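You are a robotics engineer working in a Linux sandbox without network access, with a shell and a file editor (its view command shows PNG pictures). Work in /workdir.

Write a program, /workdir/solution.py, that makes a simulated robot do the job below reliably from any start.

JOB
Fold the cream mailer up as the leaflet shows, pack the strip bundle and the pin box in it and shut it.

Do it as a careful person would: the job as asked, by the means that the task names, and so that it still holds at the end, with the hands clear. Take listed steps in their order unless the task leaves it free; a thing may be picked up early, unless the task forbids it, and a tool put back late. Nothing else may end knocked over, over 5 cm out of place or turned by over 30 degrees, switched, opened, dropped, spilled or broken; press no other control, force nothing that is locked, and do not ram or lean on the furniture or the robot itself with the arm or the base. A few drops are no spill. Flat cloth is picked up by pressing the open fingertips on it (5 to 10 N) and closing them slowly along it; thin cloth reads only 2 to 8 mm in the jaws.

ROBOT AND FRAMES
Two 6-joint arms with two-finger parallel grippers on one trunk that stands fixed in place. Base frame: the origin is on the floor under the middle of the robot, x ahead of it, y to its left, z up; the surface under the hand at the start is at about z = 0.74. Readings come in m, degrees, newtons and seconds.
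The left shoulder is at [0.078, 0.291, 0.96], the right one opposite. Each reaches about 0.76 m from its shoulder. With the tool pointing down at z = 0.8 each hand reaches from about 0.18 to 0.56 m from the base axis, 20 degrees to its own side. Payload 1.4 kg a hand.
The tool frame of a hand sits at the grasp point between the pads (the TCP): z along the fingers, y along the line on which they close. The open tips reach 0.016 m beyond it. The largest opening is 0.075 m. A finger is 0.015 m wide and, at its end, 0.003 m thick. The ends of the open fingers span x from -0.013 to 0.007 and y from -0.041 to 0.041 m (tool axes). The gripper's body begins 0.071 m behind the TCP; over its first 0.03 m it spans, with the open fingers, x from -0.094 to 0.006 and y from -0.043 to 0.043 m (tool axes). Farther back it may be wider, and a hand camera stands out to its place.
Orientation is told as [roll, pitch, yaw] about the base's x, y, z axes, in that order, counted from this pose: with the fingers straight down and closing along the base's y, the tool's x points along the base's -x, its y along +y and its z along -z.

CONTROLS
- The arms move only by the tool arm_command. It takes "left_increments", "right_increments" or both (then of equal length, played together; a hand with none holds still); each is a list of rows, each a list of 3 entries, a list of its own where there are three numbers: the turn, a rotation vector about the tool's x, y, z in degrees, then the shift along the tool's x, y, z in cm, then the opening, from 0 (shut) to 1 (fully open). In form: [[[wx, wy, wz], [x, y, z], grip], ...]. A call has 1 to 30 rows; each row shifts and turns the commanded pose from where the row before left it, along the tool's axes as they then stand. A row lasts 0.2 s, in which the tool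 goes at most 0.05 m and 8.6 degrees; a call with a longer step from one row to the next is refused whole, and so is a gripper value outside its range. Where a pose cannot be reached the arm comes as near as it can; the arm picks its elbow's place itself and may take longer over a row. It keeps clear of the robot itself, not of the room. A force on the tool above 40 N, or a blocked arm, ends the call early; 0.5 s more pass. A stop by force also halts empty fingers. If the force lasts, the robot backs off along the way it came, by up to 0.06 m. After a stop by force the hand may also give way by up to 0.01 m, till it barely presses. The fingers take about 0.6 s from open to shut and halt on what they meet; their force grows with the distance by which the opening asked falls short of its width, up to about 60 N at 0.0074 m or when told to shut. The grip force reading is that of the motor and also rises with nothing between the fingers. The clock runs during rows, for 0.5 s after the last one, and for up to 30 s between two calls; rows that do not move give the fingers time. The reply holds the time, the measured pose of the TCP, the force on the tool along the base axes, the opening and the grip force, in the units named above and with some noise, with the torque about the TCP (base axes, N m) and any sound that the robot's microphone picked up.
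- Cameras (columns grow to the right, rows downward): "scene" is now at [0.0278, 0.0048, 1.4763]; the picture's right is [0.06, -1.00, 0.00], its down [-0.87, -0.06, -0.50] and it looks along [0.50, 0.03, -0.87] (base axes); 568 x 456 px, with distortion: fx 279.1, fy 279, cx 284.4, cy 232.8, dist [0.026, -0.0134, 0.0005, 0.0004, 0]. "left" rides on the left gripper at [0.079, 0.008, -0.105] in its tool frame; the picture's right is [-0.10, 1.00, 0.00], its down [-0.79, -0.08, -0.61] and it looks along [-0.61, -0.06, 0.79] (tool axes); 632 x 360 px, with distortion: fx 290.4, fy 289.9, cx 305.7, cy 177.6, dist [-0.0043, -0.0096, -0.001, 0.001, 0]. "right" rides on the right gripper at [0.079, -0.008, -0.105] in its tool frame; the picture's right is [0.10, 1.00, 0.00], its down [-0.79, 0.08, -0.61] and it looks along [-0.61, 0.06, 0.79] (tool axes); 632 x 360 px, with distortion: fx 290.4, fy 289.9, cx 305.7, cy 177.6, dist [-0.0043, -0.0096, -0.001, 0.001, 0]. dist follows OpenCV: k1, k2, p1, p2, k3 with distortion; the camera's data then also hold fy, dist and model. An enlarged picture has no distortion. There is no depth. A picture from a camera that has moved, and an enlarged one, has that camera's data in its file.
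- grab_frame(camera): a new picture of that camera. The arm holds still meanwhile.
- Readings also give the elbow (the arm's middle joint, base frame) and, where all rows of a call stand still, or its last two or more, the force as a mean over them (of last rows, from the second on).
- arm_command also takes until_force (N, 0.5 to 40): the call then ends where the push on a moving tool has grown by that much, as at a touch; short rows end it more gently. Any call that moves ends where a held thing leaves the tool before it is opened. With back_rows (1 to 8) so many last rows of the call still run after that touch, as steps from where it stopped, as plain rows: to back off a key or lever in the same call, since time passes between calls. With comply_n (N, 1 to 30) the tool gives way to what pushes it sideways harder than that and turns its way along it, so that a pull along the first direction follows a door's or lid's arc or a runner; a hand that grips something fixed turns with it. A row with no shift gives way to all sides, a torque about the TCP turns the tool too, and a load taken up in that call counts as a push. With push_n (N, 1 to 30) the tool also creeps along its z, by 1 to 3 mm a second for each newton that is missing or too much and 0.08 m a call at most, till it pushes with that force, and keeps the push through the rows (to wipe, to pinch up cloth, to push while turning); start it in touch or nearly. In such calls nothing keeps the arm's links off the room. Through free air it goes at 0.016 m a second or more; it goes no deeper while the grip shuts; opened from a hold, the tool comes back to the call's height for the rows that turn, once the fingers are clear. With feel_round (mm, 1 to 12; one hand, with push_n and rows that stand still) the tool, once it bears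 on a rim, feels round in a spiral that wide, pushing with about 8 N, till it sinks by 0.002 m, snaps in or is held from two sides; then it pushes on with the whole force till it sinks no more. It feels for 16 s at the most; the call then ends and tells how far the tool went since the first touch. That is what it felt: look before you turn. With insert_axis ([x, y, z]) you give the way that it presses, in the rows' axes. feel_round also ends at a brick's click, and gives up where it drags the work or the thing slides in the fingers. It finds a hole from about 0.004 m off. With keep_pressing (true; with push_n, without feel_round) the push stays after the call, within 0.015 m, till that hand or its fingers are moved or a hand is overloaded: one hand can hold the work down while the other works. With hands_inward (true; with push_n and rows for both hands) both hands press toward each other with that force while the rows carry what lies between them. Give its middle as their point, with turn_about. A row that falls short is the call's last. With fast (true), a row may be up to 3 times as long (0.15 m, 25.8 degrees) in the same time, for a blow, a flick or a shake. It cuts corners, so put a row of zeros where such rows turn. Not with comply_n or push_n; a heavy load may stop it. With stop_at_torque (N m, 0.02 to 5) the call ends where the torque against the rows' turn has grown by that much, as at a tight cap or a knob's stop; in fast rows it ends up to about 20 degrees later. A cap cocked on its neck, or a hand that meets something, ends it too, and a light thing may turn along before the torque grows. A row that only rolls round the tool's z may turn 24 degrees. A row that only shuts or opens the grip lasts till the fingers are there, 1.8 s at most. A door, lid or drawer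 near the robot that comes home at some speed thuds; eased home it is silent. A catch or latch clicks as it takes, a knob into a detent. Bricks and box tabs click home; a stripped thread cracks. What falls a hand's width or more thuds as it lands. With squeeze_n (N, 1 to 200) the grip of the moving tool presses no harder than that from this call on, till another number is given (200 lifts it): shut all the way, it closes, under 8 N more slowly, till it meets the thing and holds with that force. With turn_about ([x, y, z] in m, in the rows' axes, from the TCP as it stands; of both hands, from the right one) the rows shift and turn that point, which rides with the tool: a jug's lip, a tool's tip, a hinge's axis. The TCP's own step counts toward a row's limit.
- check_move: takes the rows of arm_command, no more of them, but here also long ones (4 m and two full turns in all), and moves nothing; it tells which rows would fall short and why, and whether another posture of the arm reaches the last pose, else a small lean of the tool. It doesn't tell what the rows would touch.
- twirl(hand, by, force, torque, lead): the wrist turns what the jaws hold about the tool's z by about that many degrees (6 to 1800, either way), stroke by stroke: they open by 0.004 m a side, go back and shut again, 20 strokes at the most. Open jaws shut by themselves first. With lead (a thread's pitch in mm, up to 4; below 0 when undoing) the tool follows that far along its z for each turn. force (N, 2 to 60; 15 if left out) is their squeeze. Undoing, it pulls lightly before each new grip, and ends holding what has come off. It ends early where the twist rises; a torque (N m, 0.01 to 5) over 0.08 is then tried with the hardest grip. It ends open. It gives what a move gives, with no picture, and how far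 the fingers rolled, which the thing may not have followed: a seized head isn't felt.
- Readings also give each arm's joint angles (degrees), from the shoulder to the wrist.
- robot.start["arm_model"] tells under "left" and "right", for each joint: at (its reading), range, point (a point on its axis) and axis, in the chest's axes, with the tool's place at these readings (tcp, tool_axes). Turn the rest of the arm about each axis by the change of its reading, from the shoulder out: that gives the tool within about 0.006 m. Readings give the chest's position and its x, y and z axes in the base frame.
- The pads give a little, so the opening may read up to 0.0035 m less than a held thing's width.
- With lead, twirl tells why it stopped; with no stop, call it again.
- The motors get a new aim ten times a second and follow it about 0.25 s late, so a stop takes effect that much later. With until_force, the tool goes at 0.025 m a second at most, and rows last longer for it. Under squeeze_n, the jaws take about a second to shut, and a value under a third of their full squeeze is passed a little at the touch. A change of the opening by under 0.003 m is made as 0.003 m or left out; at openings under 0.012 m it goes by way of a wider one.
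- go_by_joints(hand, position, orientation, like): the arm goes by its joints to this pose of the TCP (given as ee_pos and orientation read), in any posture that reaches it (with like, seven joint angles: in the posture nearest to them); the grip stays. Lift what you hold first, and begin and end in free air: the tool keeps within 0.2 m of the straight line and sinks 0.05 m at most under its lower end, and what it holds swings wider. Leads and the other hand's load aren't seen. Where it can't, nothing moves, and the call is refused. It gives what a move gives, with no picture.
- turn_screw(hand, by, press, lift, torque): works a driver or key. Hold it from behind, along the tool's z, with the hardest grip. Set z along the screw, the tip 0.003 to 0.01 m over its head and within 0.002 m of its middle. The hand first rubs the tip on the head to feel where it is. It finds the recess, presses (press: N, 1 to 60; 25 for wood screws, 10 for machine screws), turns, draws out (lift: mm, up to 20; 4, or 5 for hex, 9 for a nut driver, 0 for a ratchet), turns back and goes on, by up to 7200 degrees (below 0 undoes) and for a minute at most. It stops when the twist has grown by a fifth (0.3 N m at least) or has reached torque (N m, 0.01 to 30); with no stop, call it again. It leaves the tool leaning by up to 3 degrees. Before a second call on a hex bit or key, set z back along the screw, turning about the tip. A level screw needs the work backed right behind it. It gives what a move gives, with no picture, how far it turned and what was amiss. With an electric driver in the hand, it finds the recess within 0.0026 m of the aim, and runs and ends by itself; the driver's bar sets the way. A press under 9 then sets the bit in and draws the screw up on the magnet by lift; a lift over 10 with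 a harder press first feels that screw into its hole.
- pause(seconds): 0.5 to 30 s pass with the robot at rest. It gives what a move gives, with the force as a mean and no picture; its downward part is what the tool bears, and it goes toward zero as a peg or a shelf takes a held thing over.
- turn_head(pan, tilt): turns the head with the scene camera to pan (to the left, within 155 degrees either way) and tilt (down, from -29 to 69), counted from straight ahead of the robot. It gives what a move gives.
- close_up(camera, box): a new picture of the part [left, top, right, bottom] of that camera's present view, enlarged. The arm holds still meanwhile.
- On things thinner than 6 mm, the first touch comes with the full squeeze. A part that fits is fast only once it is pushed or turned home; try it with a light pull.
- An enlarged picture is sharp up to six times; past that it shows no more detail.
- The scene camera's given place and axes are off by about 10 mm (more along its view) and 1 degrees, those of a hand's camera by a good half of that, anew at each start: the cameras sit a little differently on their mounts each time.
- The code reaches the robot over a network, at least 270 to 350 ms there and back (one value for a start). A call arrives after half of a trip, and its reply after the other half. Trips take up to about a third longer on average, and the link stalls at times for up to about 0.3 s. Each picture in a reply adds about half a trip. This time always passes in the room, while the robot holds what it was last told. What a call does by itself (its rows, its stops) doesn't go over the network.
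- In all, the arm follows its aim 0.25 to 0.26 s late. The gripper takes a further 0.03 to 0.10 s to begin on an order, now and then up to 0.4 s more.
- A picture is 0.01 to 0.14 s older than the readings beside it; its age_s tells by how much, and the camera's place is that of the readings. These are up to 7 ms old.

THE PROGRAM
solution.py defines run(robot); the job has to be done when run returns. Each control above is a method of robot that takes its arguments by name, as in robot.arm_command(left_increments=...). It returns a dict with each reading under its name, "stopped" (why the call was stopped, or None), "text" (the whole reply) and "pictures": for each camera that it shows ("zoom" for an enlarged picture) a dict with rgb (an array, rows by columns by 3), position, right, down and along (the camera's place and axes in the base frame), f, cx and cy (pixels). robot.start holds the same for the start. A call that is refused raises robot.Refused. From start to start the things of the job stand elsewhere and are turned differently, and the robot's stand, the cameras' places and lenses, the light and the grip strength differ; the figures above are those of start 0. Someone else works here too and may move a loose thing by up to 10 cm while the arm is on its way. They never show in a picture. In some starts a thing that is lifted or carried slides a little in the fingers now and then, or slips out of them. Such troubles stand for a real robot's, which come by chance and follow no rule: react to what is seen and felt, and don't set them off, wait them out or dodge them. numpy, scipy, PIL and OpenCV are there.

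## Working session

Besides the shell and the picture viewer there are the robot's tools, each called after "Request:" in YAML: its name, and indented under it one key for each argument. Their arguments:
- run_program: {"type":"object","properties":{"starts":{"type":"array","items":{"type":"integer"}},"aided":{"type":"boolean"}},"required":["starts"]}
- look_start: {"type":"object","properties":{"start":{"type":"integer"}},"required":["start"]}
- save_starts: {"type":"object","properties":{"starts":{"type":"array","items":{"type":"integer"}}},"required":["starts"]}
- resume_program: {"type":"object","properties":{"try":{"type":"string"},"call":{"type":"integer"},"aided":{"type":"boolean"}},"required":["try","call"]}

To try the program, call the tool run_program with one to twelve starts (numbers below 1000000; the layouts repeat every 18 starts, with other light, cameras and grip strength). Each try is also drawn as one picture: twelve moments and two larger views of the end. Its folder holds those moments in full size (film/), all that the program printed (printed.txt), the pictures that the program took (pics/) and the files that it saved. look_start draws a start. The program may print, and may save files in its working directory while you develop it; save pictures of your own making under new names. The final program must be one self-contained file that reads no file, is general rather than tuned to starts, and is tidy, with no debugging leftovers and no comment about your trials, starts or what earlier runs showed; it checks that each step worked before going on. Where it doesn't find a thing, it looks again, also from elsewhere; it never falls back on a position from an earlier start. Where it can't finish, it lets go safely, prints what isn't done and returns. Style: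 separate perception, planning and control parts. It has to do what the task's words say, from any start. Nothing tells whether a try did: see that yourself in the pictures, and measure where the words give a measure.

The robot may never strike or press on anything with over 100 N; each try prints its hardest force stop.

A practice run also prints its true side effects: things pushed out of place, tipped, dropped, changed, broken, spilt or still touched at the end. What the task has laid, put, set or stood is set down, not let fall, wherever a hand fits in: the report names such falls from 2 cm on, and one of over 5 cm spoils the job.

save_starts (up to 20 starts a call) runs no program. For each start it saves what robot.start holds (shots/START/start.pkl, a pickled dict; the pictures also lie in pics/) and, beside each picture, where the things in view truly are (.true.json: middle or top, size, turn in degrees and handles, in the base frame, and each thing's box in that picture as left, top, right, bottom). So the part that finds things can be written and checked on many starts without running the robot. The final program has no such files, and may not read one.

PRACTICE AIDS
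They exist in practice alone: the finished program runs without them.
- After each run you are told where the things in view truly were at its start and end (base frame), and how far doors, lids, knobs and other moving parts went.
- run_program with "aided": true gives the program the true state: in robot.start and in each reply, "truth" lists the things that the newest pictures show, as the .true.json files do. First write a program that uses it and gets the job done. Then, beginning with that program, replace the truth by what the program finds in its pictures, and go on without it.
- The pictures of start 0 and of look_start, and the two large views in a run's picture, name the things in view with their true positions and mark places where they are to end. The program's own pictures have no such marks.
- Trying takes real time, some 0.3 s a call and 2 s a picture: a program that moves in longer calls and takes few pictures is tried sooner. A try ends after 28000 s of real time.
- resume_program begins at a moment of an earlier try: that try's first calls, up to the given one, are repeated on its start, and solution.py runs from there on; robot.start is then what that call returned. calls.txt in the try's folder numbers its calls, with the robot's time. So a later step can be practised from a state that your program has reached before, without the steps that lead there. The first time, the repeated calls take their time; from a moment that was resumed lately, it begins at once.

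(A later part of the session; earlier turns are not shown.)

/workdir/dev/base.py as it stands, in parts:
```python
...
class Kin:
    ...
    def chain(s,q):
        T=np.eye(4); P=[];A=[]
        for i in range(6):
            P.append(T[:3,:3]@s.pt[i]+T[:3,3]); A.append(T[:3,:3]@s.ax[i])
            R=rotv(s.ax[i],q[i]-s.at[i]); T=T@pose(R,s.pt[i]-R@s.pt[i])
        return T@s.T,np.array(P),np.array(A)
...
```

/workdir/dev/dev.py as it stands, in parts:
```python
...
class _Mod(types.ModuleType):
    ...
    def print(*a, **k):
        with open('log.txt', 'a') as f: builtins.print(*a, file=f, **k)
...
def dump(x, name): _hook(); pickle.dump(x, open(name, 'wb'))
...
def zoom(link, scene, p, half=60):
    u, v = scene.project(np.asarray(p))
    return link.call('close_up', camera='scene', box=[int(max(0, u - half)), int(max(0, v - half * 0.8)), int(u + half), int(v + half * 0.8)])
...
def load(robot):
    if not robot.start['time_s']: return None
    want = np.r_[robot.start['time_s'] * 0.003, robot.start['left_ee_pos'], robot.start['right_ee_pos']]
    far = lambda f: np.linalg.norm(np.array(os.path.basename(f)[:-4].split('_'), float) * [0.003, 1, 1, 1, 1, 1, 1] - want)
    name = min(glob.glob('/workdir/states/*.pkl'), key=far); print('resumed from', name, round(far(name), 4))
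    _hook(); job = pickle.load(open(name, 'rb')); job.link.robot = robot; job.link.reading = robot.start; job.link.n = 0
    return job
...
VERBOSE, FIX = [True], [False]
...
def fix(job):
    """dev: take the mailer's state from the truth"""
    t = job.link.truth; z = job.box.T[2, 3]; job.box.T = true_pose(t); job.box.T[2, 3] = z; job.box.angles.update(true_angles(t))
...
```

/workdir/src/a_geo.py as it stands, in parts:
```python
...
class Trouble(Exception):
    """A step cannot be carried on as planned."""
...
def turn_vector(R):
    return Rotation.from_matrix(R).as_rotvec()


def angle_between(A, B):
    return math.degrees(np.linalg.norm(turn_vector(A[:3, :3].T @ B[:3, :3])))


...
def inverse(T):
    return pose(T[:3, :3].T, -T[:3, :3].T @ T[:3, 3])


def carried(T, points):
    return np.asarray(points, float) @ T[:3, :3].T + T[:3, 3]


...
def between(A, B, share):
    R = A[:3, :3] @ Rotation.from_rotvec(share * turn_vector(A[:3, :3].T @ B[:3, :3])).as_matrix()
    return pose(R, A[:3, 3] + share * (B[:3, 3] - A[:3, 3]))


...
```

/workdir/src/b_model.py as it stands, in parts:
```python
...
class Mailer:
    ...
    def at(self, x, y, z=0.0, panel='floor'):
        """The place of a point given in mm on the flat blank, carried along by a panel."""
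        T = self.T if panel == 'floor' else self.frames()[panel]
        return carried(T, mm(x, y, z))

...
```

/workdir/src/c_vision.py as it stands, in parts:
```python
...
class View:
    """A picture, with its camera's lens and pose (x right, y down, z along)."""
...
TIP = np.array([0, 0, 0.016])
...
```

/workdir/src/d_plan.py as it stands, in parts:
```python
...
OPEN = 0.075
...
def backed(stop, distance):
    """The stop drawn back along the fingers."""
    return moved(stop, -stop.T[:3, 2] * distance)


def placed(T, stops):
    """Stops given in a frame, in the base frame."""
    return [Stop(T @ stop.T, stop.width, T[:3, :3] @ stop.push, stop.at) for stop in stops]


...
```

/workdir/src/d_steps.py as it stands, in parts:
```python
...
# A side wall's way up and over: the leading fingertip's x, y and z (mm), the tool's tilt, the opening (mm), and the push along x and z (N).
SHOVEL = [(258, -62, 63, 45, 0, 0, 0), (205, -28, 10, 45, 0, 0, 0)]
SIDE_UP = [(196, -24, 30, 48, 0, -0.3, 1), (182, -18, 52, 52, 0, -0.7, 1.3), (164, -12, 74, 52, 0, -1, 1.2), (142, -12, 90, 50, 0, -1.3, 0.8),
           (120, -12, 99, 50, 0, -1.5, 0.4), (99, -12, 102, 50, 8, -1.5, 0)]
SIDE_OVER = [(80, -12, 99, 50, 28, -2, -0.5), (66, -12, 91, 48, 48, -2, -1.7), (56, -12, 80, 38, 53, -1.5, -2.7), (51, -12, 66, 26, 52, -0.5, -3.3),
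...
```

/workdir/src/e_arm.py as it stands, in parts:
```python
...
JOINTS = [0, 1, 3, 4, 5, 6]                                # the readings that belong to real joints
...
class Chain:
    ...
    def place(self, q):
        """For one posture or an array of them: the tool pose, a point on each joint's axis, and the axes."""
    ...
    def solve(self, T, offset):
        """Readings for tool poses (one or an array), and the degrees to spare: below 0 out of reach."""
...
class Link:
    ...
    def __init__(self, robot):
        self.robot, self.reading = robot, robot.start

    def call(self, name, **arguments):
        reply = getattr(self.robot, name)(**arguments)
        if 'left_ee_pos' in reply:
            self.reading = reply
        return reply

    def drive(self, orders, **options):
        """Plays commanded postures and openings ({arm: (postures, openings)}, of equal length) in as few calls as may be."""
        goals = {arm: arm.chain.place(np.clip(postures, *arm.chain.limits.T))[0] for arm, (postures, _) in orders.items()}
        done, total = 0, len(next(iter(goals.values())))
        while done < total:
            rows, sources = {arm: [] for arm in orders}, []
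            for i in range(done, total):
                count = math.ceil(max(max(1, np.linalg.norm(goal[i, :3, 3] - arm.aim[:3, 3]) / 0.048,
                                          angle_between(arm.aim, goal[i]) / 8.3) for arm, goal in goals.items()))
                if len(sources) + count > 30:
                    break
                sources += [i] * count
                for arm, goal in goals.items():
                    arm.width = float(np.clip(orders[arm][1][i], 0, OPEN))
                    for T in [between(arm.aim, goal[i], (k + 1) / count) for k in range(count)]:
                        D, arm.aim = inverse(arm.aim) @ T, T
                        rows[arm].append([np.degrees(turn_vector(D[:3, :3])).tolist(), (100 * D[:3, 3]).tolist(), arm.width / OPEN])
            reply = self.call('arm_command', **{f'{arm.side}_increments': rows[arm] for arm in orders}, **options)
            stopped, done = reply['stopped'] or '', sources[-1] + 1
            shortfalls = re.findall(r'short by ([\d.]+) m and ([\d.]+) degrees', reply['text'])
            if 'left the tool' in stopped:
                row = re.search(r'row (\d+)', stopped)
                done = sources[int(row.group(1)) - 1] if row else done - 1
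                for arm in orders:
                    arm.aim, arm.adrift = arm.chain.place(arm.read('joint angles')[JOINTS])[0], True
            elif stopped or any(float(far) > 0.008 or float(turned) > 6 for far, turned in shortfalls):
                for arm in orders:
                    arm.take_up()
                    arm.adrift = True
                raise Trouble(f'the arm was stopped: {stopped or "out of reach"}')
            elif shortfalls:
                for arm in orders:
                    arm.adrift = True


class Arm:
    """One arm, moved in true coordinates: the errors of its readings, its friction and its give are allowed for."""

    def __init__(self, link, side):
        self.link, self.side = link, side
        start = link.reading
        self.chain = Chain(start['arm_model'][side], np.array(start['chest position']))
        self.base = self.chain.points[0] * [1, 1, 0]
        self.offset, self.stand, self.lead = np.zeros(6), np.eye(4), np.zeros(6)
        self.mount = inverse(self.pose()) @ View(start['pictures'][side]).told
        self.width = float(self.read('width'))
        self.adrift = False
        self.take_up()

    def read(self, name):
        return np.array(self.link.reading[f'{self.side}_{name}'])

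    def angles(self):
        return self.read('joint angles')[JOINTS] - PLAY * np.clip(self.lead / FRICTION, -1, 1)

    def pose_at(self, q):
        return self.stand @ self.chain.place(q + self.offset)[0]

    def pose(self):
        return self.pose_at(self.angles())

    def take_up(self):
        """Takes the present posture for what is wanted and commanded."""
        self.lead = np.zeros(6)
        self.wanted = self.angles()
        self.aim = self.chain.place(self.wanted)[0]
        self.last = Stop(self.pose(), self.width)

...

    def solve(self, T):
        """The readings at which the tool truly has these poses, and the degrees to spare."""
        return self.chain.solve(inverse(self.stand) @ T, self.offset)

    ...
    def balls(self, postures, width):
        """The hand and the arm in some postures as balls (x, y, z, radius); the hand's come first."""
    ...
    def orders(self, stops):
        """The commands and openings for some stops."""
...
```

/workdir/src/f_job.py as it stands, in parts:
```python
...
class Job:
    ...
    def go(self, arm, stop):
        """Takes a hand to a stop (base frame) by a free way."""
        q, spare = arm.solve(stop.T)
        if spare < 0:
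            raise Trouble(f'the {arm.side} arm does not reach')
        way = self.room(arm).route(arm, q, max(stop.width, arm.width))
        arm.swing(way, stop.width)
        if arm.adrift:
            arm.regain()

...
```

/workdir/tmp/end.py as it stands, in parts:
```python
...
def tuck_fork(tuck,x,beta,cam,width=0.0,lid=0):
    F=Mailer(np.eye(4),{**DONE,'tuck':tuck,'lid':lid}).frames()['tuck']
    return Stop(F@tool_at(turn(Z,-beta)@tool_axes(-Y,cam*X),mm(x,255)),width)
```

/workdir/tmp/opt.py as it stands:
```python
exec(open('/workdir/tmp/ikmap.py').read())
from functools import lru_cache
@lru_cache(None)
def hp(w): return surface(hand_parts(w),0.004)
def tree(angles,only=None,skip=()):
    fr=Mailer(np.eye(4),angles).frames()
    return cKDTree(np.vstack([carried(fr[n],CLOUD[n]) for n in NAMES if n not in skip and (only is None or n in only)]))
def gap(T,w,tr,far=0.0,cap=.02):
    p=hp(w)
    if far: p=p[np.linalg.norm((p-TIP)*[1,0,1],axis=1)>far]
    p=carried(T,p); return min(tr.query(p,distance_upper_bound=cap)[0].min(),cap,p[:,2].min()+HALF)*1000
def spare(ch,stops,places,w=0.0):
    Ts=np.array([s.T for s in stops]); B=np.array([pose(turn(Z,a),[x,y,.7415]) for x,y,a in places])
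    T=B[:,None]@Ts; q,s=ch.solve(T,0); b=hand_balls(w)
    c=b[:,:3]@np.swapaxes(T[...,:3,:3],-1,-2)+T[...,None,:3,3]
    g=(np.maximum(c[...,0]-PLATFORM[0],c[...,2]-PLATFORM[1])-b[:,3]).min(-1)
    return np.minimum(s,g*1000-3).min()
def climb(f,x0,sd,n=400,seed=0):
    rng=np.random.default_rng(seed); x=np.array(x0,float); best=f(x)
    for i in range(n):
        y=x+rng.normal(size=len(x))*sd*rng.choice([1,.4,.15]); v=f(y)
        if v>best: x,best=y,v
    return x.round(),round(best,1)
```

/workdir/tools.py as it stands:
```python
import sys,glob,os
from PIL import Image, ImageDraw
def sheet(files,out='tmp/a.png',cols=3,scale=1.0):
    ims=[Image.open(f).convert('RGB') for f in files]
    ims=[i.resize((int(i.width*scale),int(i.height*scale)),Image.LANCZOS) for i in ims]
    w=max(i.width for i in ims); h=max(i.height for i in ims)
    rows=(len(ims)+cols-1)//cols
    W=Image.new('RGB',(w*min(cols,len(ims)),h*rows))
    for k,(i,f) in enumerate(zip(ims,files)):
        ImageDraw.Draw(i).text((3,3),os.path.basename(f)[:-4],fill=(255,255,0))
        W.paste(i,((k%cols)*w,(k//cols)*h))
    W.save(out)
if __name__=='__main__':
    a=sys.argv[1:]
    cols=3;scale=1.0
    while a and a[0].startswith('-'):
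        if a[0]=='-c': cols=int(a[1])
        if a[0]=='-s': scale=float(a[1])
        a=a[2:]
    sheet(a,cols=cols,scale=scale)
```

```bash
cd /workdir && cat dev/dev.py dev/e27.py mk.sh last.sh ck.sh
```

```text
# ---- development helpers
import pickle, os, glob, sys, types, builtins, traceback
class _Mod(types.ModuleType):
    def __getattr__(self, k):
        try: return globals()[k]
        except KeyError: raise AttributeError(k)
def _hook():
    sys.modules['<run_path>'] = _Mod('<run_path>')
if __name__ == '<run_path>':
    def print(*a, **k):
        with open('log.txt', 'a') as f: builtins.print(*a, file=f, **k)
else: _hook()
def dump(x, name): _hook(); pickle.dump(x, open(name, 'wb'))
np.set_printoptions(precision=2, suppress=True, linewidth=200)
TRUE = {'front': 'front wall', 'back': 'back wall', 'lid': 'lid', 'tuck': 'tuck flap'}
for _t, _w in (('+', 'right'), ('-', 'left')):
    TRUE.update({'ear_f' + _t: _w + ' front ear', 'ear_b' + _t: _w + ' back ear', 'outer' + _t: _w + ' outer wall', 'top' + _t: _w + ' wall top', 'inner' + _t: _w + ' inner wall', 'wing' + _t: _w + ' lid wing'})
def things(reply): return {t['name'].replace('cream mailer ', ''): t for t in reply.get('truth', [])}
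def true_angles(reply):
    t = things(reply); return {k: t[n]['now'] for k, n in TRUE.items() if n in t}
def true_pose(reply):
    m = things(reply)['cream mailer']; return pose(turn(Z, m['yaw']), np.r_[m['centre'][:2], 0.7415])
def overlay(mailer, view, scale=1):
    im = cv2.resize(view.rgb, None, fx=scale, fy=scale, interpolation=cv2.INTER_CUBIC).copy()
    im[cv2.resize(view.hidden.astype(np.uint8), None, fx=scale, fy=scale) > 0, 2] = 90
    P, uv, n, owner = edge_points(mailer, view)[:4]
    if len(P):
        offset, ok = find_edges(view, view.light, uv, n, 2)
        for p, good in zip((uv + 0.5) * scale - 0.5, ok & (np.abs(offset) < 1.2)):
            cv2.circle(im, tuple(np.rint(p * 8).astype(int)), 10, (0, 200, 0) if good else (255, 0, 0), -1, cv2.LINE_AA, 3)
    return im
_call = Link.call
def _logged(self, name, **kw):
    r = _call(self, name, **kw); self.n = getattr(self, 'n', 0) + 1
    if 'truth' in r: self.truth = r
    for l in r['text'].split('\n'):
        k = l.split(':')[0]
        if name in ('arm_command', 'pause', 'go_by_joints') and not any(k.endswith(e) for e in ('time_s', 'ee_pos', 'orientation', 'wrist_force', 'mean force', 'torque', 'width', 'gripper_force', 'joint angles', 'elbow', 'z of', 'chest position', 'chest axes', 'tilt', 'pressing with')): print('   #', self.n, l[:250])
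    return r
Link.call = _logged
HIDE = set()
def ang(link, *names):
    a = {k: v for k, v in true_angles(link.truth).items() if k not in HIDE}; m = things(link.truth).get('cream mailer')
    return ' '.join(f'{k}={v:.0f}' for k, v in a.items() if (k in names if names else abs(v) > 0.7)) + (f" | {m['centre']} {m['yaw']} t{m['tilt']}" if m else '')
def show(arm, tag=''):
    d = untwist(arm.pose(), arm.pose_at(arm.wanted), carried(arm.pose(), TIP))
    print(f'{arm.link.n:3d} {tag:10s} miss', (d[3:] * 1000).round(1), np.degrees(d[:3]).round(1), 'F', arm.read('wrist_force'), 'w', arm.read('width'), 'g', arm.read('gripper_force'), ang(arm.link))
def zoom(link, scene, p, half=60):
    u, v = scene.project(np.asarray(p))
    return link.call('close_up', camera='scene', box=[int(max(0, u - half)), int(max(0, v - half * 0.8)), int(u + half), int(v + half * 0.8)])
def _key(r): return '/workdir/states/%.1f_%s.pkl' % (r['time_s'], '_'.join('%.4f' % x for x in list(r['left_ee_pos']) + list(r['right_ee_pos'])))
def save(job, tag):
    link = job.link; link.call('pause', seconds=0.5); robot = link.robot; link.robot = None
    dump(job, _key(link.reading)); link.robot = robot
    print(f'== checkpoint {tag}: call {link.n}')
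def load(robot):
    if not robot.start['time_s']: return None
    want = np.r_[robot.start['time_s'] * 0.003, robot.start['left_ee_pos'], robot.start['right_ee_pos']]
    far = lambda f: np.linalg.norm(np.array(os.path.basename(f)[:-4].split('_'), float) * [0.003, 1, 1, 1, 1, 1, 1] - want)
    name = min(glob.glob('/workdir/states/*.pkl'), key=far); print('resumed from', name, round(far(name), 4))
    _hook(); job = pickle.load(open(name, 'rb')); job.link.robot = robot; job.link.reading = robot.start; job.link.n = 0
    return job
P = mm
VERBOSE, FIX = [True], [False]
_play = Job.play
def _shown(self, arm, stops, **kw):
    _play(self, arm, stops, **kw)
    if VERBOSE[0]: show(arm, arm.side[0] + str(sys._getframe(1).f_lineno))
Job.play = _shown
_look = Job.look
def _looked(self, arm, free=None, *a, **k):
    m = self.box; v = _look(self, arm, free, *a, **k); r = self.box; t = true_angles(self.link.truth) if hasattr(self.link, 'truth') else {}
    print(f'    look {arm.side[0]}', r.support, (untwist(r.T, m.T, m.T[:3, 3]) / spread(1, 1))[2:], ' '.join(f'{n}={r.angles[n]:.0f}({t.get(n, np.nan):.0f})' for n in free or {}))
    cv2.imwrite(f'look_{self.link.n:03d}.png', overlay(r, v)[..., ::-1])
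    w = View.__new__(View); w.__dict__.update(v.__dict__); w.smooth = w.light = None
    dump((m, w, free, self.link.truth['truth'] if hasattr(self.link, 'truth') else None), f'look_{self.link.n:03d}.pkl')
    if FIX[0]: fix(self)
    return v
Job.look = _looked
def cheat(job):
    """perception stub from the truth"""
    r = job.link.reading; job.box = Mailer(true_pose(r)); t = things(r)
    job.scene = View(r['pictures']['scene'])
    c = (np.array(t['strip bundle']['centre']) + t['pin box']['centre']) / 2
    g = fill(np.array([(-.1, -.1), (.1, -.1), (.1, .1), (-.1, .1)]), .015)
    job.things['tray'] = np.c_[g + c[:2], np.full(len(g), .765)]
    job.things['leaflet'] = np.array([(.70, y, z) for y in np.arange(-.15, .45, .02) for z in np.arange(.74, 1.05, .02)])
def snap(job, p=None, half=90): zoom(job.link, job.scene, job.box.at(0, 0, 40) if p is None else p, half)

def fix(job):
    """dev: take the mailer's state from the truth"""
    t = job.link.truth; z = job.box.T[2, 3]; job.box.T = true_pose(t); job.box.T[2, 3] = z; job.box.angles.update(true_angles(t))
def spot(job, x, y, yaw): return pose(turn(Z, yaw), [x, y, job.box.T[2, 3]])

_together = Job.together
def _stepwise(self, ways):
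    if not VERBOSE[0]: return _together(self, ways)
    for k in range(len(next(iter(ways.values())))):
        _together(self, {a: s[k:k + 1] for a, s in ways.items()})
        if VERBOSE[0] > 1: snap(self, None, 60)
        for a in ways: show(a, 'tog' + a.side[0])
Job.together = _stepwise
def trouble(job, e):
    print('TROUBLE', e, [f'{f.name}:{f.lineno}' for f in traceback.extract_tb(e.__traceback__)]); snap(job)
def run(robot):
    job=load(robot); L,R,link=job.left,job.right,job.link; VERBOSE[0]=True; FIX[0]=True
    HIDE.update(sided(n,s) for n in ROLLED for s in (1,-1))
    try:
        job.let_go(R); job.carry(L,spot(job,.42,.2,-100)); job.press(L,8); fix(job)
        job.take_tuck(1); job.crease_tuck(); snap(job)
        job.let_go(L); save(job,'tuck')
        job.fold_flap(-1,'wing',86); snap(job)
        job.let_go(R,.045); job.take_tuck(-1); save(job,'swapped')
        job.fold_flap(1,'wing',86); snap(job)
        job.let_go(L,.045); save(job,'wings'); VERBOSE[0]=2
        job.shut_lid(); snap(job); show(L)
    except Trouble as e: trouble(job,e)
#!/bin/bash
# mk.sh [experiment]: build solution.py (with dev helpers if an experiment is named)
cd /workdir
if [ -n "$1" ]; then cat src/*.py dev/dev.py dev/$1.py > solution.py; else cat src/*.py > solution.py; fi
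python3 -m py_compile solution.py && echo built
#!/bin/bash
# last.sh [n]: log of the newest run(s)
cd /workdir; p=$(ls runs | tail -1 | cut -d_ -f1); for d in runs/${p}_*; do echo "=== $d"; cut -c1-${W:-200} $d/log.txt | tail -${1:-100}; tail -${2:-3} $d/printed.txt | cut -c1-250; done
#!/bin/bash
# ck.sh: checkpoints of the newest run as resume call numbers
cd /workdir; for d in runs/$(ls runs | tail -1 | cut -d_ -f1)_*; do echo $d $(grep "== checkpoint" $d/log.txt | sed 's/== checkpoint //') " first call: $(head -1 $d/calls.txt)  pauses: $(grep pause $d/calls.txt | tail -12 | cut -d' ' -f1 | tr '\n' ' ')"; done
```

```bash
cd /workdir && ls runs/055_start12 runs/055_start12/* | head -80; W=260 ./last.sh 60; cat runs/055_start12/calls.txt | tail -40 | cut -c1-200
```

```text
runs/055_start12/calls.txt
runs/055_start12/film.png
runs/055_start12/log.txt
runs/055_start12/look_005.pkl
runs/055_start12/look_005.png
runs/055_start12/look_015.pkl
runs/055_start12/look_015.png
runs/055_start12/look_019.pkl
runs/055_start12/look_019.png
runs/055_start12/look_024.pkl
runs/055_start12/look_024.png
runs/055_start12/printed.txt
runs/055_start12/solution.py

runs/055_start12:
calls.txt
film
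film.png
log.txt
look_005.pkl
look_005.png
look_015.pkl
look_015.png
look_019.pkl
look_019.png
look_024.pkl
look_024.png
pics
printed.txt
solution.py

runs/055_start12/film:
00_426s.png
01_426s.png
02_449s.png
03_449s.png
04_477s.png
05_477s.png
06_505s.png
07_505s.png
08_535s.png
09_535s.png
10_536s.png
11_536s.png

runs/055_start12/pics:
238_right.json
238_right.png
244_zoom.json
244_zoom.png
249_left.json
249_left.png
254_left.json
254_left.png
260_left.json
260_left.png
261_zoom.json
261_zoom.png
=== runs/055_start12
resumed from /workdir/states/457.2_0.4042_0.2856_0.7794_0.3898_0.1218_0.7813.pkl 0.0003
    look r [(10, 22)] [-0.06 -0.02  0.12  0.06] lid=-7(0) tuck=-0(1)
  6 r1202      miss [ 5.4 -4.7 43.4] [ 4.9 -4.4 -1.3] F [-0.4 -1.2  0.1] w 0.0 g 36.3 front=89 back=89 wing+=1 | [0.426, 0.198, 0.742] -101.0 t0
  7 r1207      miss [  9.3 -13.9  57.4] [ 6.6 -5.5 -2.9] F [-1.1 -3.   3. ] w 0.0 g 36.2 front=89 back=89 lid=-4 wing+=1 | [0.426, 0.198, 0.742] -101.0 t0
  9 r1209      miss [ 4.2 -4.1 38.5] [ 4.5 -3.7 -1.1] F [-0.7 -0.3 -2.7] w 0.0 g 36.6 front=89 back=89 lid=1 wing+=1 | [0.426, 0.198, 0.742] -101.0 t0
== checkpoint tuck: call 12
    look l [(9, 12)] [ 0.01  1.25 -0.93 -0.46] wing-=42(-0) lid=2(1)
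 16 l1149      miss [ 5.4 -1.9  4.6] [-0.6 -1.6  0.4] F [-3.5 -1.6  0.7] w 0.0 g 38.8 front=89 back=90 lid=2 wing+=1 wing-=2 | [0.392, 0.172, 0.741] -87.0 t0
 18 l1152      miss [-0.1 -0.5  0.9] [-0.  -0.1 -0.1] F [ 0.6 -0.9 -2.4] w 0.0 g 39.1 back=90 lid=2 wing+=1 wing-=2 | [0.391, 0.171, 0.741] -86.0 t0
    look l [(3, 34)] [-0.24  1.79  1.36  0.01] wing-=58(2) lid=1(2)
 21 l1149      miss [6.9 2.3 1.5] [ 0.4 -1.7  0.2] F [-3.3 -0.3  1.9] w 0.0 g 39.2 front=89 back=90 lid=2 wing+=1 wing-=2 | [0.363, 0.135, 0.741] -72.0 t0
 23 l1152      miss [-0.4 -1.3  1.3] [-0.2 -0.2 -0.3] F [ 1.2  1.5 -2.2] w 0.0 g 39.8 back=90 lid=2 wing+=1 wing-=2 | [0.362, 0.135, 0.741] -71.0 t0
    look l [(2, 36)] [-0.17  0.91 -0.47  0.03] wing-=58(2) lid=1(2)
TROUBLE the left arm does not reach ['run:1341', 'fold_flap:1149', '_shown:1296', 'play:1010', 'follow:912', 'orders:905']
171 426.3 s close_up
172 427.8 s pause
173 429.6 s arm_command
174 431.9 s arm_command
175 434.7 s arm_command
176 436.6 s arm_command
177 438.0 s arm_command
178 444.9 s arm_command
179 447.4 s arm_command
180 448.7 s arm_command
181 451.6 s arm_command
182 454.0 s arm_command
183 455.4 s arm_command
184 455.8 s close_up
185 457.2 s pause
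186 460.0 s arm_command
187 461.4 s arm_command
188 462.9 s arm_command
189 467.0 s arm_command
190 467.3 s grab_frame
191 471.5 s arm_command
192 477.2 s arm_command
193 482.0 s pause
194 485.4 s arm_command
195 485.7 s close_up
196 488.9 s arm_command
197 490.2 s pause
198 496.9 s arm_command
199 497.9 s go_by_joints
200 498.2 s grab_frame
201 505.1 s arm_command
202 511.0 s pause
203 515.3 s arm_command
204 515.6 s grab_frame
205 522.8 s arm_command
206 524.2 s arm_command
207 530.1 s pause
208 534.5 s arm_command
209 534.9 s grab_frame
210 535.5 s close_up
```

```bash
cd /workdir && cat lib.py && cat tmp/end.py && ls states | tail -5 && cat > tmp/q.py <<'E'
from lib import *
m,w,free,truth=pickle.load(open('runs/055_start12/look_005.pkl','rb'))
job=pickle.load(open('states/457.2_0.4042_0.2856_0.7794_0.3898_0.1218_0.7813.pkl','rb'))
R=job.right
s=placed(m.T,[backed(tuck_fork(1,m.angles['lid'],m.angles['tuck'],0.04),0.045)])[0]
print(R.solve(s.T), w.q, R.chain.limits.T, R.adrift, R.offset)
E
python3 tmp/q.py 2>&1 || PYTHONPATH=. python3 tmp/q.py
```

```text
import glob as _g
for _f in sorted(_g.glob('/workdir/src/*.py'))+['/workdir/dev/dev.py']: exec(compile(open(_f).read(),_f,'exec'))
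def grid(ims,cols,out='/workdir/tmp/a.png'):
    h=max(i.shape[0] for i in ims); w=max(i.shape[1] for i in ims); W=np.zeros((h*((len(ims)+cols-1)//cols),w*cols,3),np.uint8)
    for k,i in enumerate(ims): W[k//cols*h:k//cols*h+i.shape[0],k%cols*w:k%cols*w+i.shape[1]]=i
    cv2.imwrite(out,W[...,::-1])
exec(open('/workdir/tmp/opt.py').read())
job=pickle.load(open(glob.glob('/workdir/states/361.5*')[0],'rb')); R=job.right; L=job.left
for a in (R,L): a.offset=np.zeros(6); a.stand=np.eye(4)
DONE={'front':90,'back':89,**{sided(n,s):a for n,a in ROLLED.items() for s in (1,-1)}}
def BOX(x,y,a): return pose(turn(Z,a),[x,y,.7415])
def sp(arm,stops,B):
    T=B@np.array([s.T for s in stops]); q,s=arm.solve(T); b=hand_balls(.01)
    c=b[:,:3]@np.swapaxes(T[...,:3,:3],-1,-2)+T[...,None,:3,3]
    g=(np.maximum(c[...,0]-PLATFORM[0],c[...,2]-PLATFORM[1])-b[:,3]).min(-1)
    col=(np.linalg.norm((c-arm.base)[...,:2],axis=-1)-b[:,3]).min(-1)-.075
    jump=np.abs(np.diff(q,axis=0)).max() if len(q)>1 else 0
    return min(s.min(),g.min()*1000-3,col.min()*1000,120-jump)
def apart(a,sa,b,sb,B):
    A=a.balls(a.solve(B@np.array([s.T for s in sa]))[0],sa[0].width).reshape(-1,4); C=b.balls(b.solve(B@np.array([s.T for s in sb]))[0],sb[0].width).reshape(-1,4)
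    return 1000*(cdist(A[:,:3],C[:,:3])-A[:,3:]-C[:,3]).min()
@lru_cache(None)
def tr(items,skip=()): return tree({**DONE,**dict(items)},skip=skip)
def tuck_fork(tuck,x,beta,cam,width=0.0,lid=0):
    F=Mailer(np.eye(4),{**DONE,'tuck':tuck,'lid':lid}).frames()['tuck']
    return Stop(F@tool_at(turn(Z,-beta)@tool_axes(-Y,cam*X),mm(x,255)),width)
490.2_0.3908_0.2949_0.8441_0.4470_0.1354_0.9925.pkl
60.1_0.3673_0.1166_0.8313_0.2928_-0.4097_0.9530.pkl
70.7_0.3573_0.1567_0.7816_0.2928_-0.4097_0.9530.pkl
84.2_0.3738_0.1087_0.8135_0.2928_-0.4097_0.9530.pkl
94.7_0.3714_0.1431_0.7851_0.2928_-0.4096_0.9530.pkl
(array([ 38.31,  33.16,  74.88,  22.21,  60.81, -28.81]), np.float64(58.80512818104057)) [ 37.55  27.9   78.8   16.7   60.2  -27.6 ] [[-148.  -88.    2.  -88.    2. -118.]
 [ 173.  118.  175.   88.  178.  118.]] False [-1.25  0.48  0.85  1.33 -4.43  1.84]
```

```bash
cd /workdir && cut -c1-230 runs/054_start12/log.txt; cut -c1-230 runs/053_start12/log.txt | tail -20; head -20 runs/055_start12/printed.txt | cut -c1-600
```

```text
resumed from /workdir/states/427.8_0.3869_0.3610_0.7980_0.3865_0.1241_0.7795.pkl 0.0004
  2 r1132      miss [-2.4 -1.6 -3. ] [-0.3  0.7  0.3] F [ 1.3  3.6 -0.9] w 0.0088 g 51.4 front=89 back=88 ear_f+=90 ear_b+=90 outer+=90 top+=80 inner+=100 wing+=1 ear_f-=97 top-=1 inner-=1 | [0.419, 0.197, 0.754] -95.0 t8
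  3 l1133      miss [ 0.  -1.7  1.3] [ 0.2  0.3 -0.2] F [0.7 1.6 1.5] w 0.0 g 37.8 front=89 back=88 ear_f+=90 ear_b+=90 outer+=90 top+=80 inner+=100 wing+=1 ear_f-=97 ear_b-=90 top-=1 inner-=1 | [0.419, 0.197, 0.754] -95.0 t8
   # 7 stopped in row 4 (left hand): the held thing left the tool; the commanded pose is now the measured one
  8 l1136      miss [-3.2 -3.7 -3.2] [-0.4  0.4 -0.6] F [-1.9  0.   5. ] w 0.0213 g 1.6 front=89 ear_f+=90 ear_b+=90 outer+=90 top+=81 inner+=100 wing+=1 ear_f-=89 ear_b-=89 outer-=89 top-=87 inner-=78 | [0.426, 0.194, 0.741] -96.
  9 l1137      miss [-4.3 -3.4 -5.2] [-0.1  0.6 -0.7] F [-2. -2. 12.] w 0.0084 g 50.8 front=89 back=87 ear_f+=90 ear_b+=90 outer+=90 top+=81 inner+=100 wing+=1 ear_f-=90 ear_b-=90 outer-=90 top-=72 inner-=108 | [0.426, 0.193, 0.74
   # 10 heard: click, click
 10 l1138      miss [-6.1 -3.3 -8.3] [-0.1  1.1 -0.7] F [ 0.2 -0.7  7.1] w 0.0095 g 4.9 front=89 back=88 ear_f+=90 ear_b+=90 outer+=90 top+=81 inner+=100 wing+=1 ear_f-=90 ear_b-=90 outer-=90 top-=80 inner-=100 | [0.426, 0.193, 0.
 11 l1139      miss [-5.3 -3.1 -7.2] [-0.2  0.9 -0.7] F [ 1.3 -2.1  3.6] w 0.0088 g 51.0 front=89 back=88 ear_f+=90 ear_b+=90 outer+=90 top+=81 inner+=100 wing+=1 ear_f-=90 ear_b-=90 outer-=90 top-=80 inner-=100 | [0.426, 0.193, 0
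== checkpoint rolled: call 13
    look l [(73, 100)] [-0.21  3.79 -0.91  0.57] ear_b-=90(90) back=89(88)
    look l [(81, 120)] [ 0.24 -3.24 -2.24 -1.29] ear_f-=-1(0) front=93(89)
 18 l1108      miss [-2.7 -1.9  0.4] [-0.1  0.8 -0.3] F [-2.2 -0.3  1.6] w 0.0 g 37.5 front=89 back=88 ear_f+=90 ear_b+=90 outer+=90 top+=80 inner+=100 wing+=1 ear_f-=166 ear_b-=90 top-=1 | [0.421, 0.198, 0.742] -95.0 t0
 20 l1111      miss [ 0.3 -0.9 -0.7] [-0.2  0.1 -0.2] F [-0.7 -2.1 -2.3] w 0.0 g 38.1 front=89 ear_f+=90 ear_b+=90 outer+=90 top+=80 inner+=100 wing+=1 ear_f-=97 ear_b-=90 top-=1 inner-=1 | [0.421, 0.198, 0.742] -95.0 t0
    look l [(92, 143)] [-0.21  2.63  1.02  1.5 ] ear_f-=99(97) front=92(89)
== checkpoint ears: call 23
TROUBLE the left arm does not reach
Traceback (most recent call last):
  File "solution.py", line 1242, in run
    job.stand_back(-1); snap(job)
    ~~~~~~~~~~~~~~^^^^
  File "solution.py", line 1119, in stand_back
    self.approach(arm, mirrored(way, side)[0])
    ~~~~~~~~~~~~~^^^^^^^^^^^^^^^^^^^^^^^^^^^^^
  File "solution.py", line 964, in approach
    self.go(arm, placed(self.box.T, [stop])[0])
    ~~~~~~~^^^^^^^^^^^^^^^^^^^^^^^^^^^^^^^^^^^^
  File "solution.py", line 956, in go
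    raise Trouble(f'the {arm.side} arm does not reach')
<run_path>.Trouble: the left arm does not reach
```

```bash
cd /workdir
cat runs/055_start12/pics/244_zoom.json; echo; python3 tools.py -c 2 -s 1 runs/055_start12/pics/244_zoom.png runs/055_start12/pics/261_zoom.png runs/055_start12/look_005.png runs/055_start12/look_015.png
```

```text
{"position": [0.0153, 0.0009, 1.4662], "right": [0.0165, -0.9999, 0.0], "down": [-0.9319, -0.0154, -0.3624], "along": [0.3624, 0.006, -0.932], "f": 930.7, "cx": 510.7, "cy": 392.3, "age_s": 0.114}
```

View /workdir/tmp/a.png

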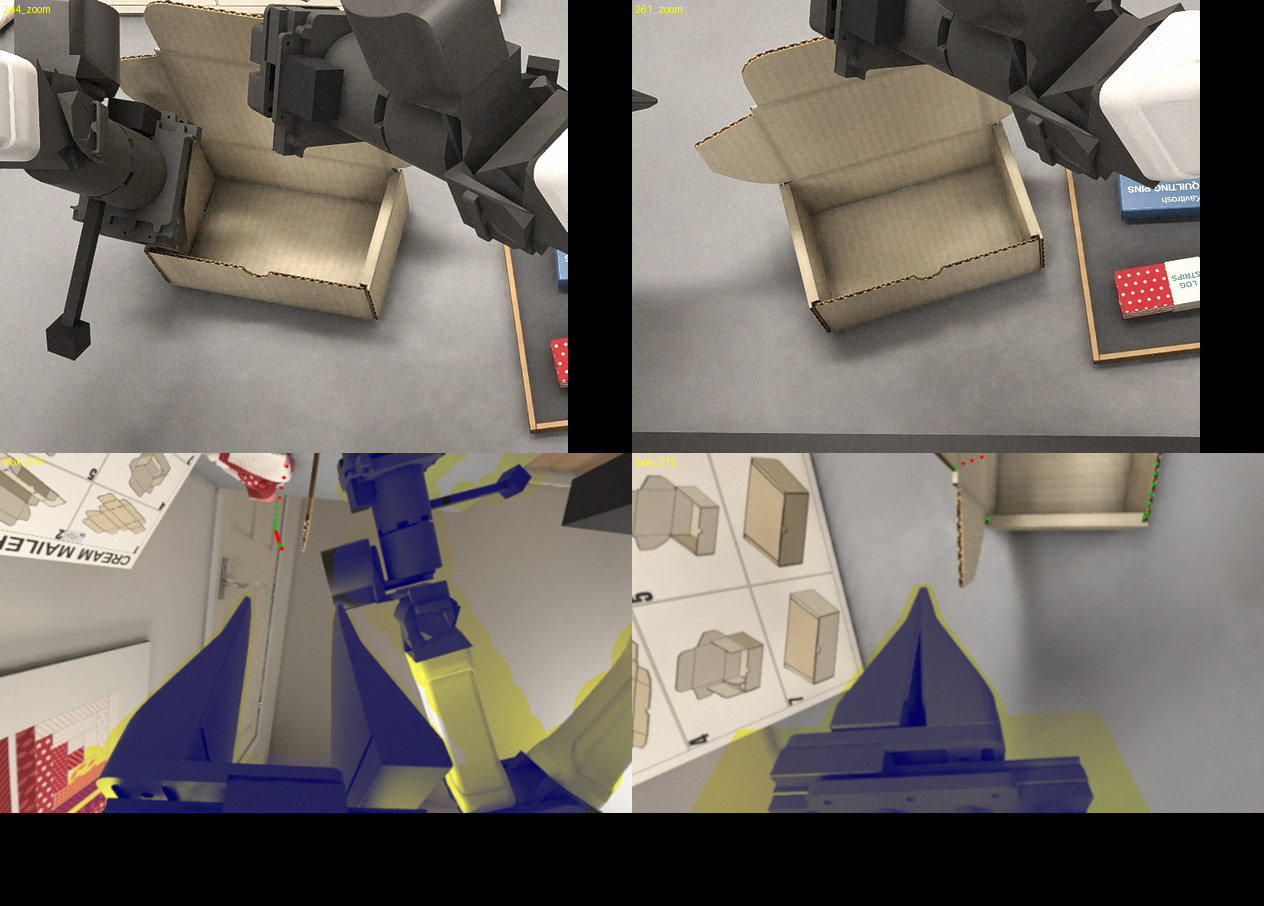

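```bash
cd /workdir && python3 - <<'E'
import re
s=open('src/e_arm.py').read()
a=s.index("    def drive(self"); b=s.index("class Arm:")
s=s[:a]+'''    def drive(self, orders, **options):
        """Plays commanded postures and openings ({arm: (postures, openings)}, of equal length) in as few calls as may be."""
        goals = {arm: arm.chain.place(np.clip(postures, *arm.chain.limits.T))[0] for arm, (postures, _) in orders.items()}
        widths = {arm: openings for arm, (_, openings) in orders.items()}
        done, total = 0, len(next(iter(goals.values())))
        while done < total:
            rows, sources = {arm: [] for arm in goals}, []
            for i in range(done, total):
                count = math.ceil(max(max(1, np.linalg.norm(goal[i, :3, 3] - arm.aim[:3, 3]) / 0.048,
                                          angle_between(arm.aim, goal[i]) / 8.3) for arm, goal in goals.items()))
                if len(sources) + count > 30:
                    break
                sources += [i] * count
                for arm, goal in goals.items():
                    arm.width = float(np.clip(widths[arm][i], 0, OPEN))
                    for T in [between(arm.aim, goal[i], (k + 1) / count) for k in range(count)]:
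                        D, arm.aim = inverse(arm.aim) @ T, T
                        rows[arm].append([np.degrees(turn_vector(D[:3, :3])).tolist(), (100 * D[:3, 3]).tolist(), arm.width / OPEN])
            reply = self.call('arm_command', **{f'{arm.side}_increments': rows[arm] for arm in goals}, **options)
            stopped, done = reply['stopped'] or '', sources[-1] + 1
            shortfalls = re.findall(r'short by ([\\d.]+) m and ([\\d.]+) degrees', reply['text'])
            if 'left the tool' in stopped:
                # A stop sets what is commanded of both arms to where they are; both take up their orders again.
                row = re.search(r'row (\\d+)', stopped)
                done = sources[int(row.group(1)) - 1] if row else done - 1
                for arm in self.arms:
                    goals.setdefault(arm, np.tile(arm.aim, (total, 1, 1)))
                    widths.setdefault(arm, [arm.width] * total)
                    arm.aim, arm.adrift = arm.chain.place(arm.read('joint angles')[JOINTS])[0], True
            elif stopped or any(float(far) > 0.008 or float(turned) > 6 for far, turned in shortfalls):
                for arm in self.arms if stopped else goals:
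                    arm.take_up()
                    arm.adrift = True
                raise Trouble(f'the arm was stopped: {stopped or "out of reach"}')
            elif shortfalls:
                for arm in goals:
                    arm.adrift = True


'''+s[b:]
s=s.replace("self.robot, self.reading = robot, robot.start\n","self.robot, self.reading, self.arms = robot, robot.start, []\n")
s=s.replace("        self.link, self.side = link, side\n","        self.link, self.side = link, side\n        link.arms.append(self)\n")
s=s.replace('''    def solve(self, T):
        """The readings at which''','''    def miss(self):
        """How far the fingertips are from where they are wanted."""
        return np.linalg.norm(carried(self.pose(), TIP) - carried(self.pose_at(self.wanted), TIP))

    def solve(self, T):
        """The readings at which''')
open('src/e_arm.py','w').write(s)
s=open('src/f_job.py').read()
s=s.replace("        if arm.adrift:\n","        if arm.adrift or arm.miss() > 0.008:\n")
open('src/f_job.py','w').write(s)
s=open('src/d_steps.py').read()
s=s.replace("SHOVEL = [(258, -62, 63, 45, 0, 0, 0), (205, -28, 10, 45, 0, 0, 0)]","SHOVEL = [(258, -62, 63, 45, 4, 0, 0), (205, -28, 10, 45, 4, 0, 0)]")
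s=s.replace("""SIDE_UP = [(196, -24, 30, 48, 0, -0.3, 1), (182, -18, 52, 52, 0, -0.7, 1.3), (164, -12, 74, 52, 0, -1, 1.2), (142, -12, 90, 50, 0, -1.3, 0.8),
           (120, -12, 99, 50, 0, -1.5, 0.4),""","""SIDE_UP = [(196, -24, 30, 48, 4, -0.3, 1), (182, -18, 52, 52, 4, -0.7, 1.3), (164, -12, 74, 52, 4, -1, 1.2), (142, -12, 90, 50, 4, -1.3, 0.8),
           (120, -12, 99, 50, 4, -1.5, 0.4),""")
open('src/d_steps.py','w').write(s)
s=open('dev/dev.py').read()
s=s.replace("job.link.reading = robot.start; job.link.n = 0","job.link.reading = robot.start; job.link.n = 0; job.link.arms = [job.left, job.right]")
s=s.replace("    if FIX[0]: fix(self)\n","    z = View(zoom(self.link, self.scene, self.box.at(0, 20, 50), 70)['pictures']['zoom']); z.smooth = z.light = None\n    dump((m, z, [a.balls(a.angles(), a.width)[0] for a in self.link.arms], self.link.truth['truth']), f'zoom_{self.link.n:03d}.pkl')\n    if FIX[0]: fix(self)\n")
open('dev/dev.py','w').write(s)
E
sed -i 's/job.let_go(R); job.carry/R.adrift=True; job.let_go(R); job.carry/' dev/e27.py; ./mk.sh e27
```

```text
built
```

Request:
resume_program:
  try: "054_start12"
  call: 185
  aided: true

```text
start 12: the program ran to its end; ended at 605 s after 52 calls; force stops 0; side effects: kit box flap is still touched; picture: runs/056_start12/film.png
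truly, at the start (base frame, m): cream mailer middle [0.396, 0.21, 0.741], turned 9.0 degrees; strip bundle middle [0.318, -0.092, 0.756], turned 101.0 degrees; cream mailer inside top [0.396, 0.214, 0.743], turned 9.0 degrees; pin box middle [0.406, -0.074, 0.756], turned 94.0 degrees; cream mailer left back ear middle [0.27, 0.276, 0.741], turned to 0.0 degrees (shut 90.0, open 0.0); cream mailer left outer wall middle [0.275, 0.191, 0.741], turned to -0.0 degrees (shut 90.0, open 0.0); cream mailer back wall middle [0.383, 0.295, 0.741], turned to -0.0 degrees (shut 90.0, open 0.0); cream mailer left wall top middle [0.242, 0.186, 0.741], turned to 0.0 degrees (shut 90.0, open 0.0); cream mailer left lid wing middle [0.267, 0.363, 0.741], turned to 0.0 degrees (shut 90.0, open 0.0); cream mailer left inner wall middle [0.21, 0.181, 0.741], turned to 0.0 degrees (shut 90.0, open 0.0); cream mailer lid middle [0.37, 0.378, 0.741], turned to -0.0 degrees (shut 90.0, open 0.0); cream mailer left front ear middle [0.296, 0.108, 0.741], turned to -0.0 degrees (shut 90.0, open 0.0); cream mailer front wall middle [0.41, 0.125, 0.741], turned to 0.0 degrees (shut 90.0, open 0.0); cream mailer right back ear middle [0.496, 0.311, 0.741], turned to 0.0 degrees (shut 90.0, open 0.0); cream mailer tuck flap middle [0.357, 0.458, 0.741], turned to -0.0 degrees (shut 90.0, open 0.0); cream mailer right lid wing middle [0.472, 0.395, 0.741], turned to 0.0 degrees (shut 90.0, open 0.0)
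truly, at the end (base frame, m): cream mailer middle [0.399, 0.194, 0.752], turned -102.0 degrees; strip bundle middle [0.318, -0.092, 0.756], turned 101.0 degrees; cream mailer inside top [0.403, 0.194, 0.753], turned -102.0 degrees; pin box middle [0.406, -0.074, 0.756], turned 94.0 degrees; cream mailer tuck flap middle [0.469, 0.181, 0.926], turned to 58.3 degrees (shut 90.0, open 0.0); cream mailer right lid wing middle [0.443, 0.085, 0.859], turned to 36.7 degrees (shut 90.0, open 0.0); cream mailer left lid wing middle [0.472, 0.262, 0.859], turned to 95.9 degrees (shut 90.0, open 0.0); cream mailer right wall top middle [0.391, 0.105, 0.812], turned to 80.5 degrees (shut 90.0, open 0.0); cream mailer lid middle [0.476, 0.179, 0.854], turned to -1.6 degrees (shut 90.0, open 0.0); cream mailer right outer wall middle [0.385, 0.102, 0.783], turned to 89.6 degrees (shut 90.0, open 0.0); cream mailer right inner wall middle [0.387, 0.109, 0.784], turned to 98.7 degrees (shut 90.0, open 0.0); cream mailer right front ear middle [0.355, 0.112, 0.787], turned to 89.5 degrees (shut 90.0, open 0.0); cream mailer left wall top middle [0.428, 0.281, 0.81], turned to 80.1 degrees (shut 90.0, open 0.0); cream mailer left inner wall middle [0.422, 0.278, 0.782], turned to 99.1 degrees (shut 90.0, open 0.0); cream mailer left back ear middle [0.453, 0.275, 0.774], turned to 89.5 degrees (shut 90.0, open 0.0); cream mailer left outer wall middle [0.423, 0.285, 0.781], turned to 89.6 degrees (shut 90.0, open 0.0)
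truly, parts that move: cream mailer left back ear turns from 90 (shut) to 0 (open) degrees: 0 at the start, 0 to 89.5 on the way, 89.5 at the end; cream mailer left outer wall turns from 90 (shut) to 0 (open) degrees: -0 at the start, -0 to 90.2 on the way, 89.6 at the end; cream mailer back wall turns from 90 (shut) to 0 (open) degrees: -0 at the start, -0 to 89.6 on the way, 89.6 at the end; cream mailer left wall top turns from 90 (shut) to 0 (open) degrees: 0 at the start, 0 to 80.3 on the way, 80.1 at the end; cream mailer left lid wing turns from 90 (shut) to 0 (open) degrees: 0 at the start, -0.3 to 162.1 on the way, 95.9 at the end; cream mailer left inner wall turns from 90 (shut) to 0 (open) degrees: 0 at the start, 0 to 100.2 on the way, 99.1 at the end; cream mailer lid turns from 90 (shut) to 0 (open) degrees: -0 at the start, -9.6 to 0.5 on the way, -1.6 at the end; cream mailer left front ear turns from 90 (shut) to 0 (open) degrees: -0 at the start, -0 to 89.7 on the way, 89.5 at the end
```

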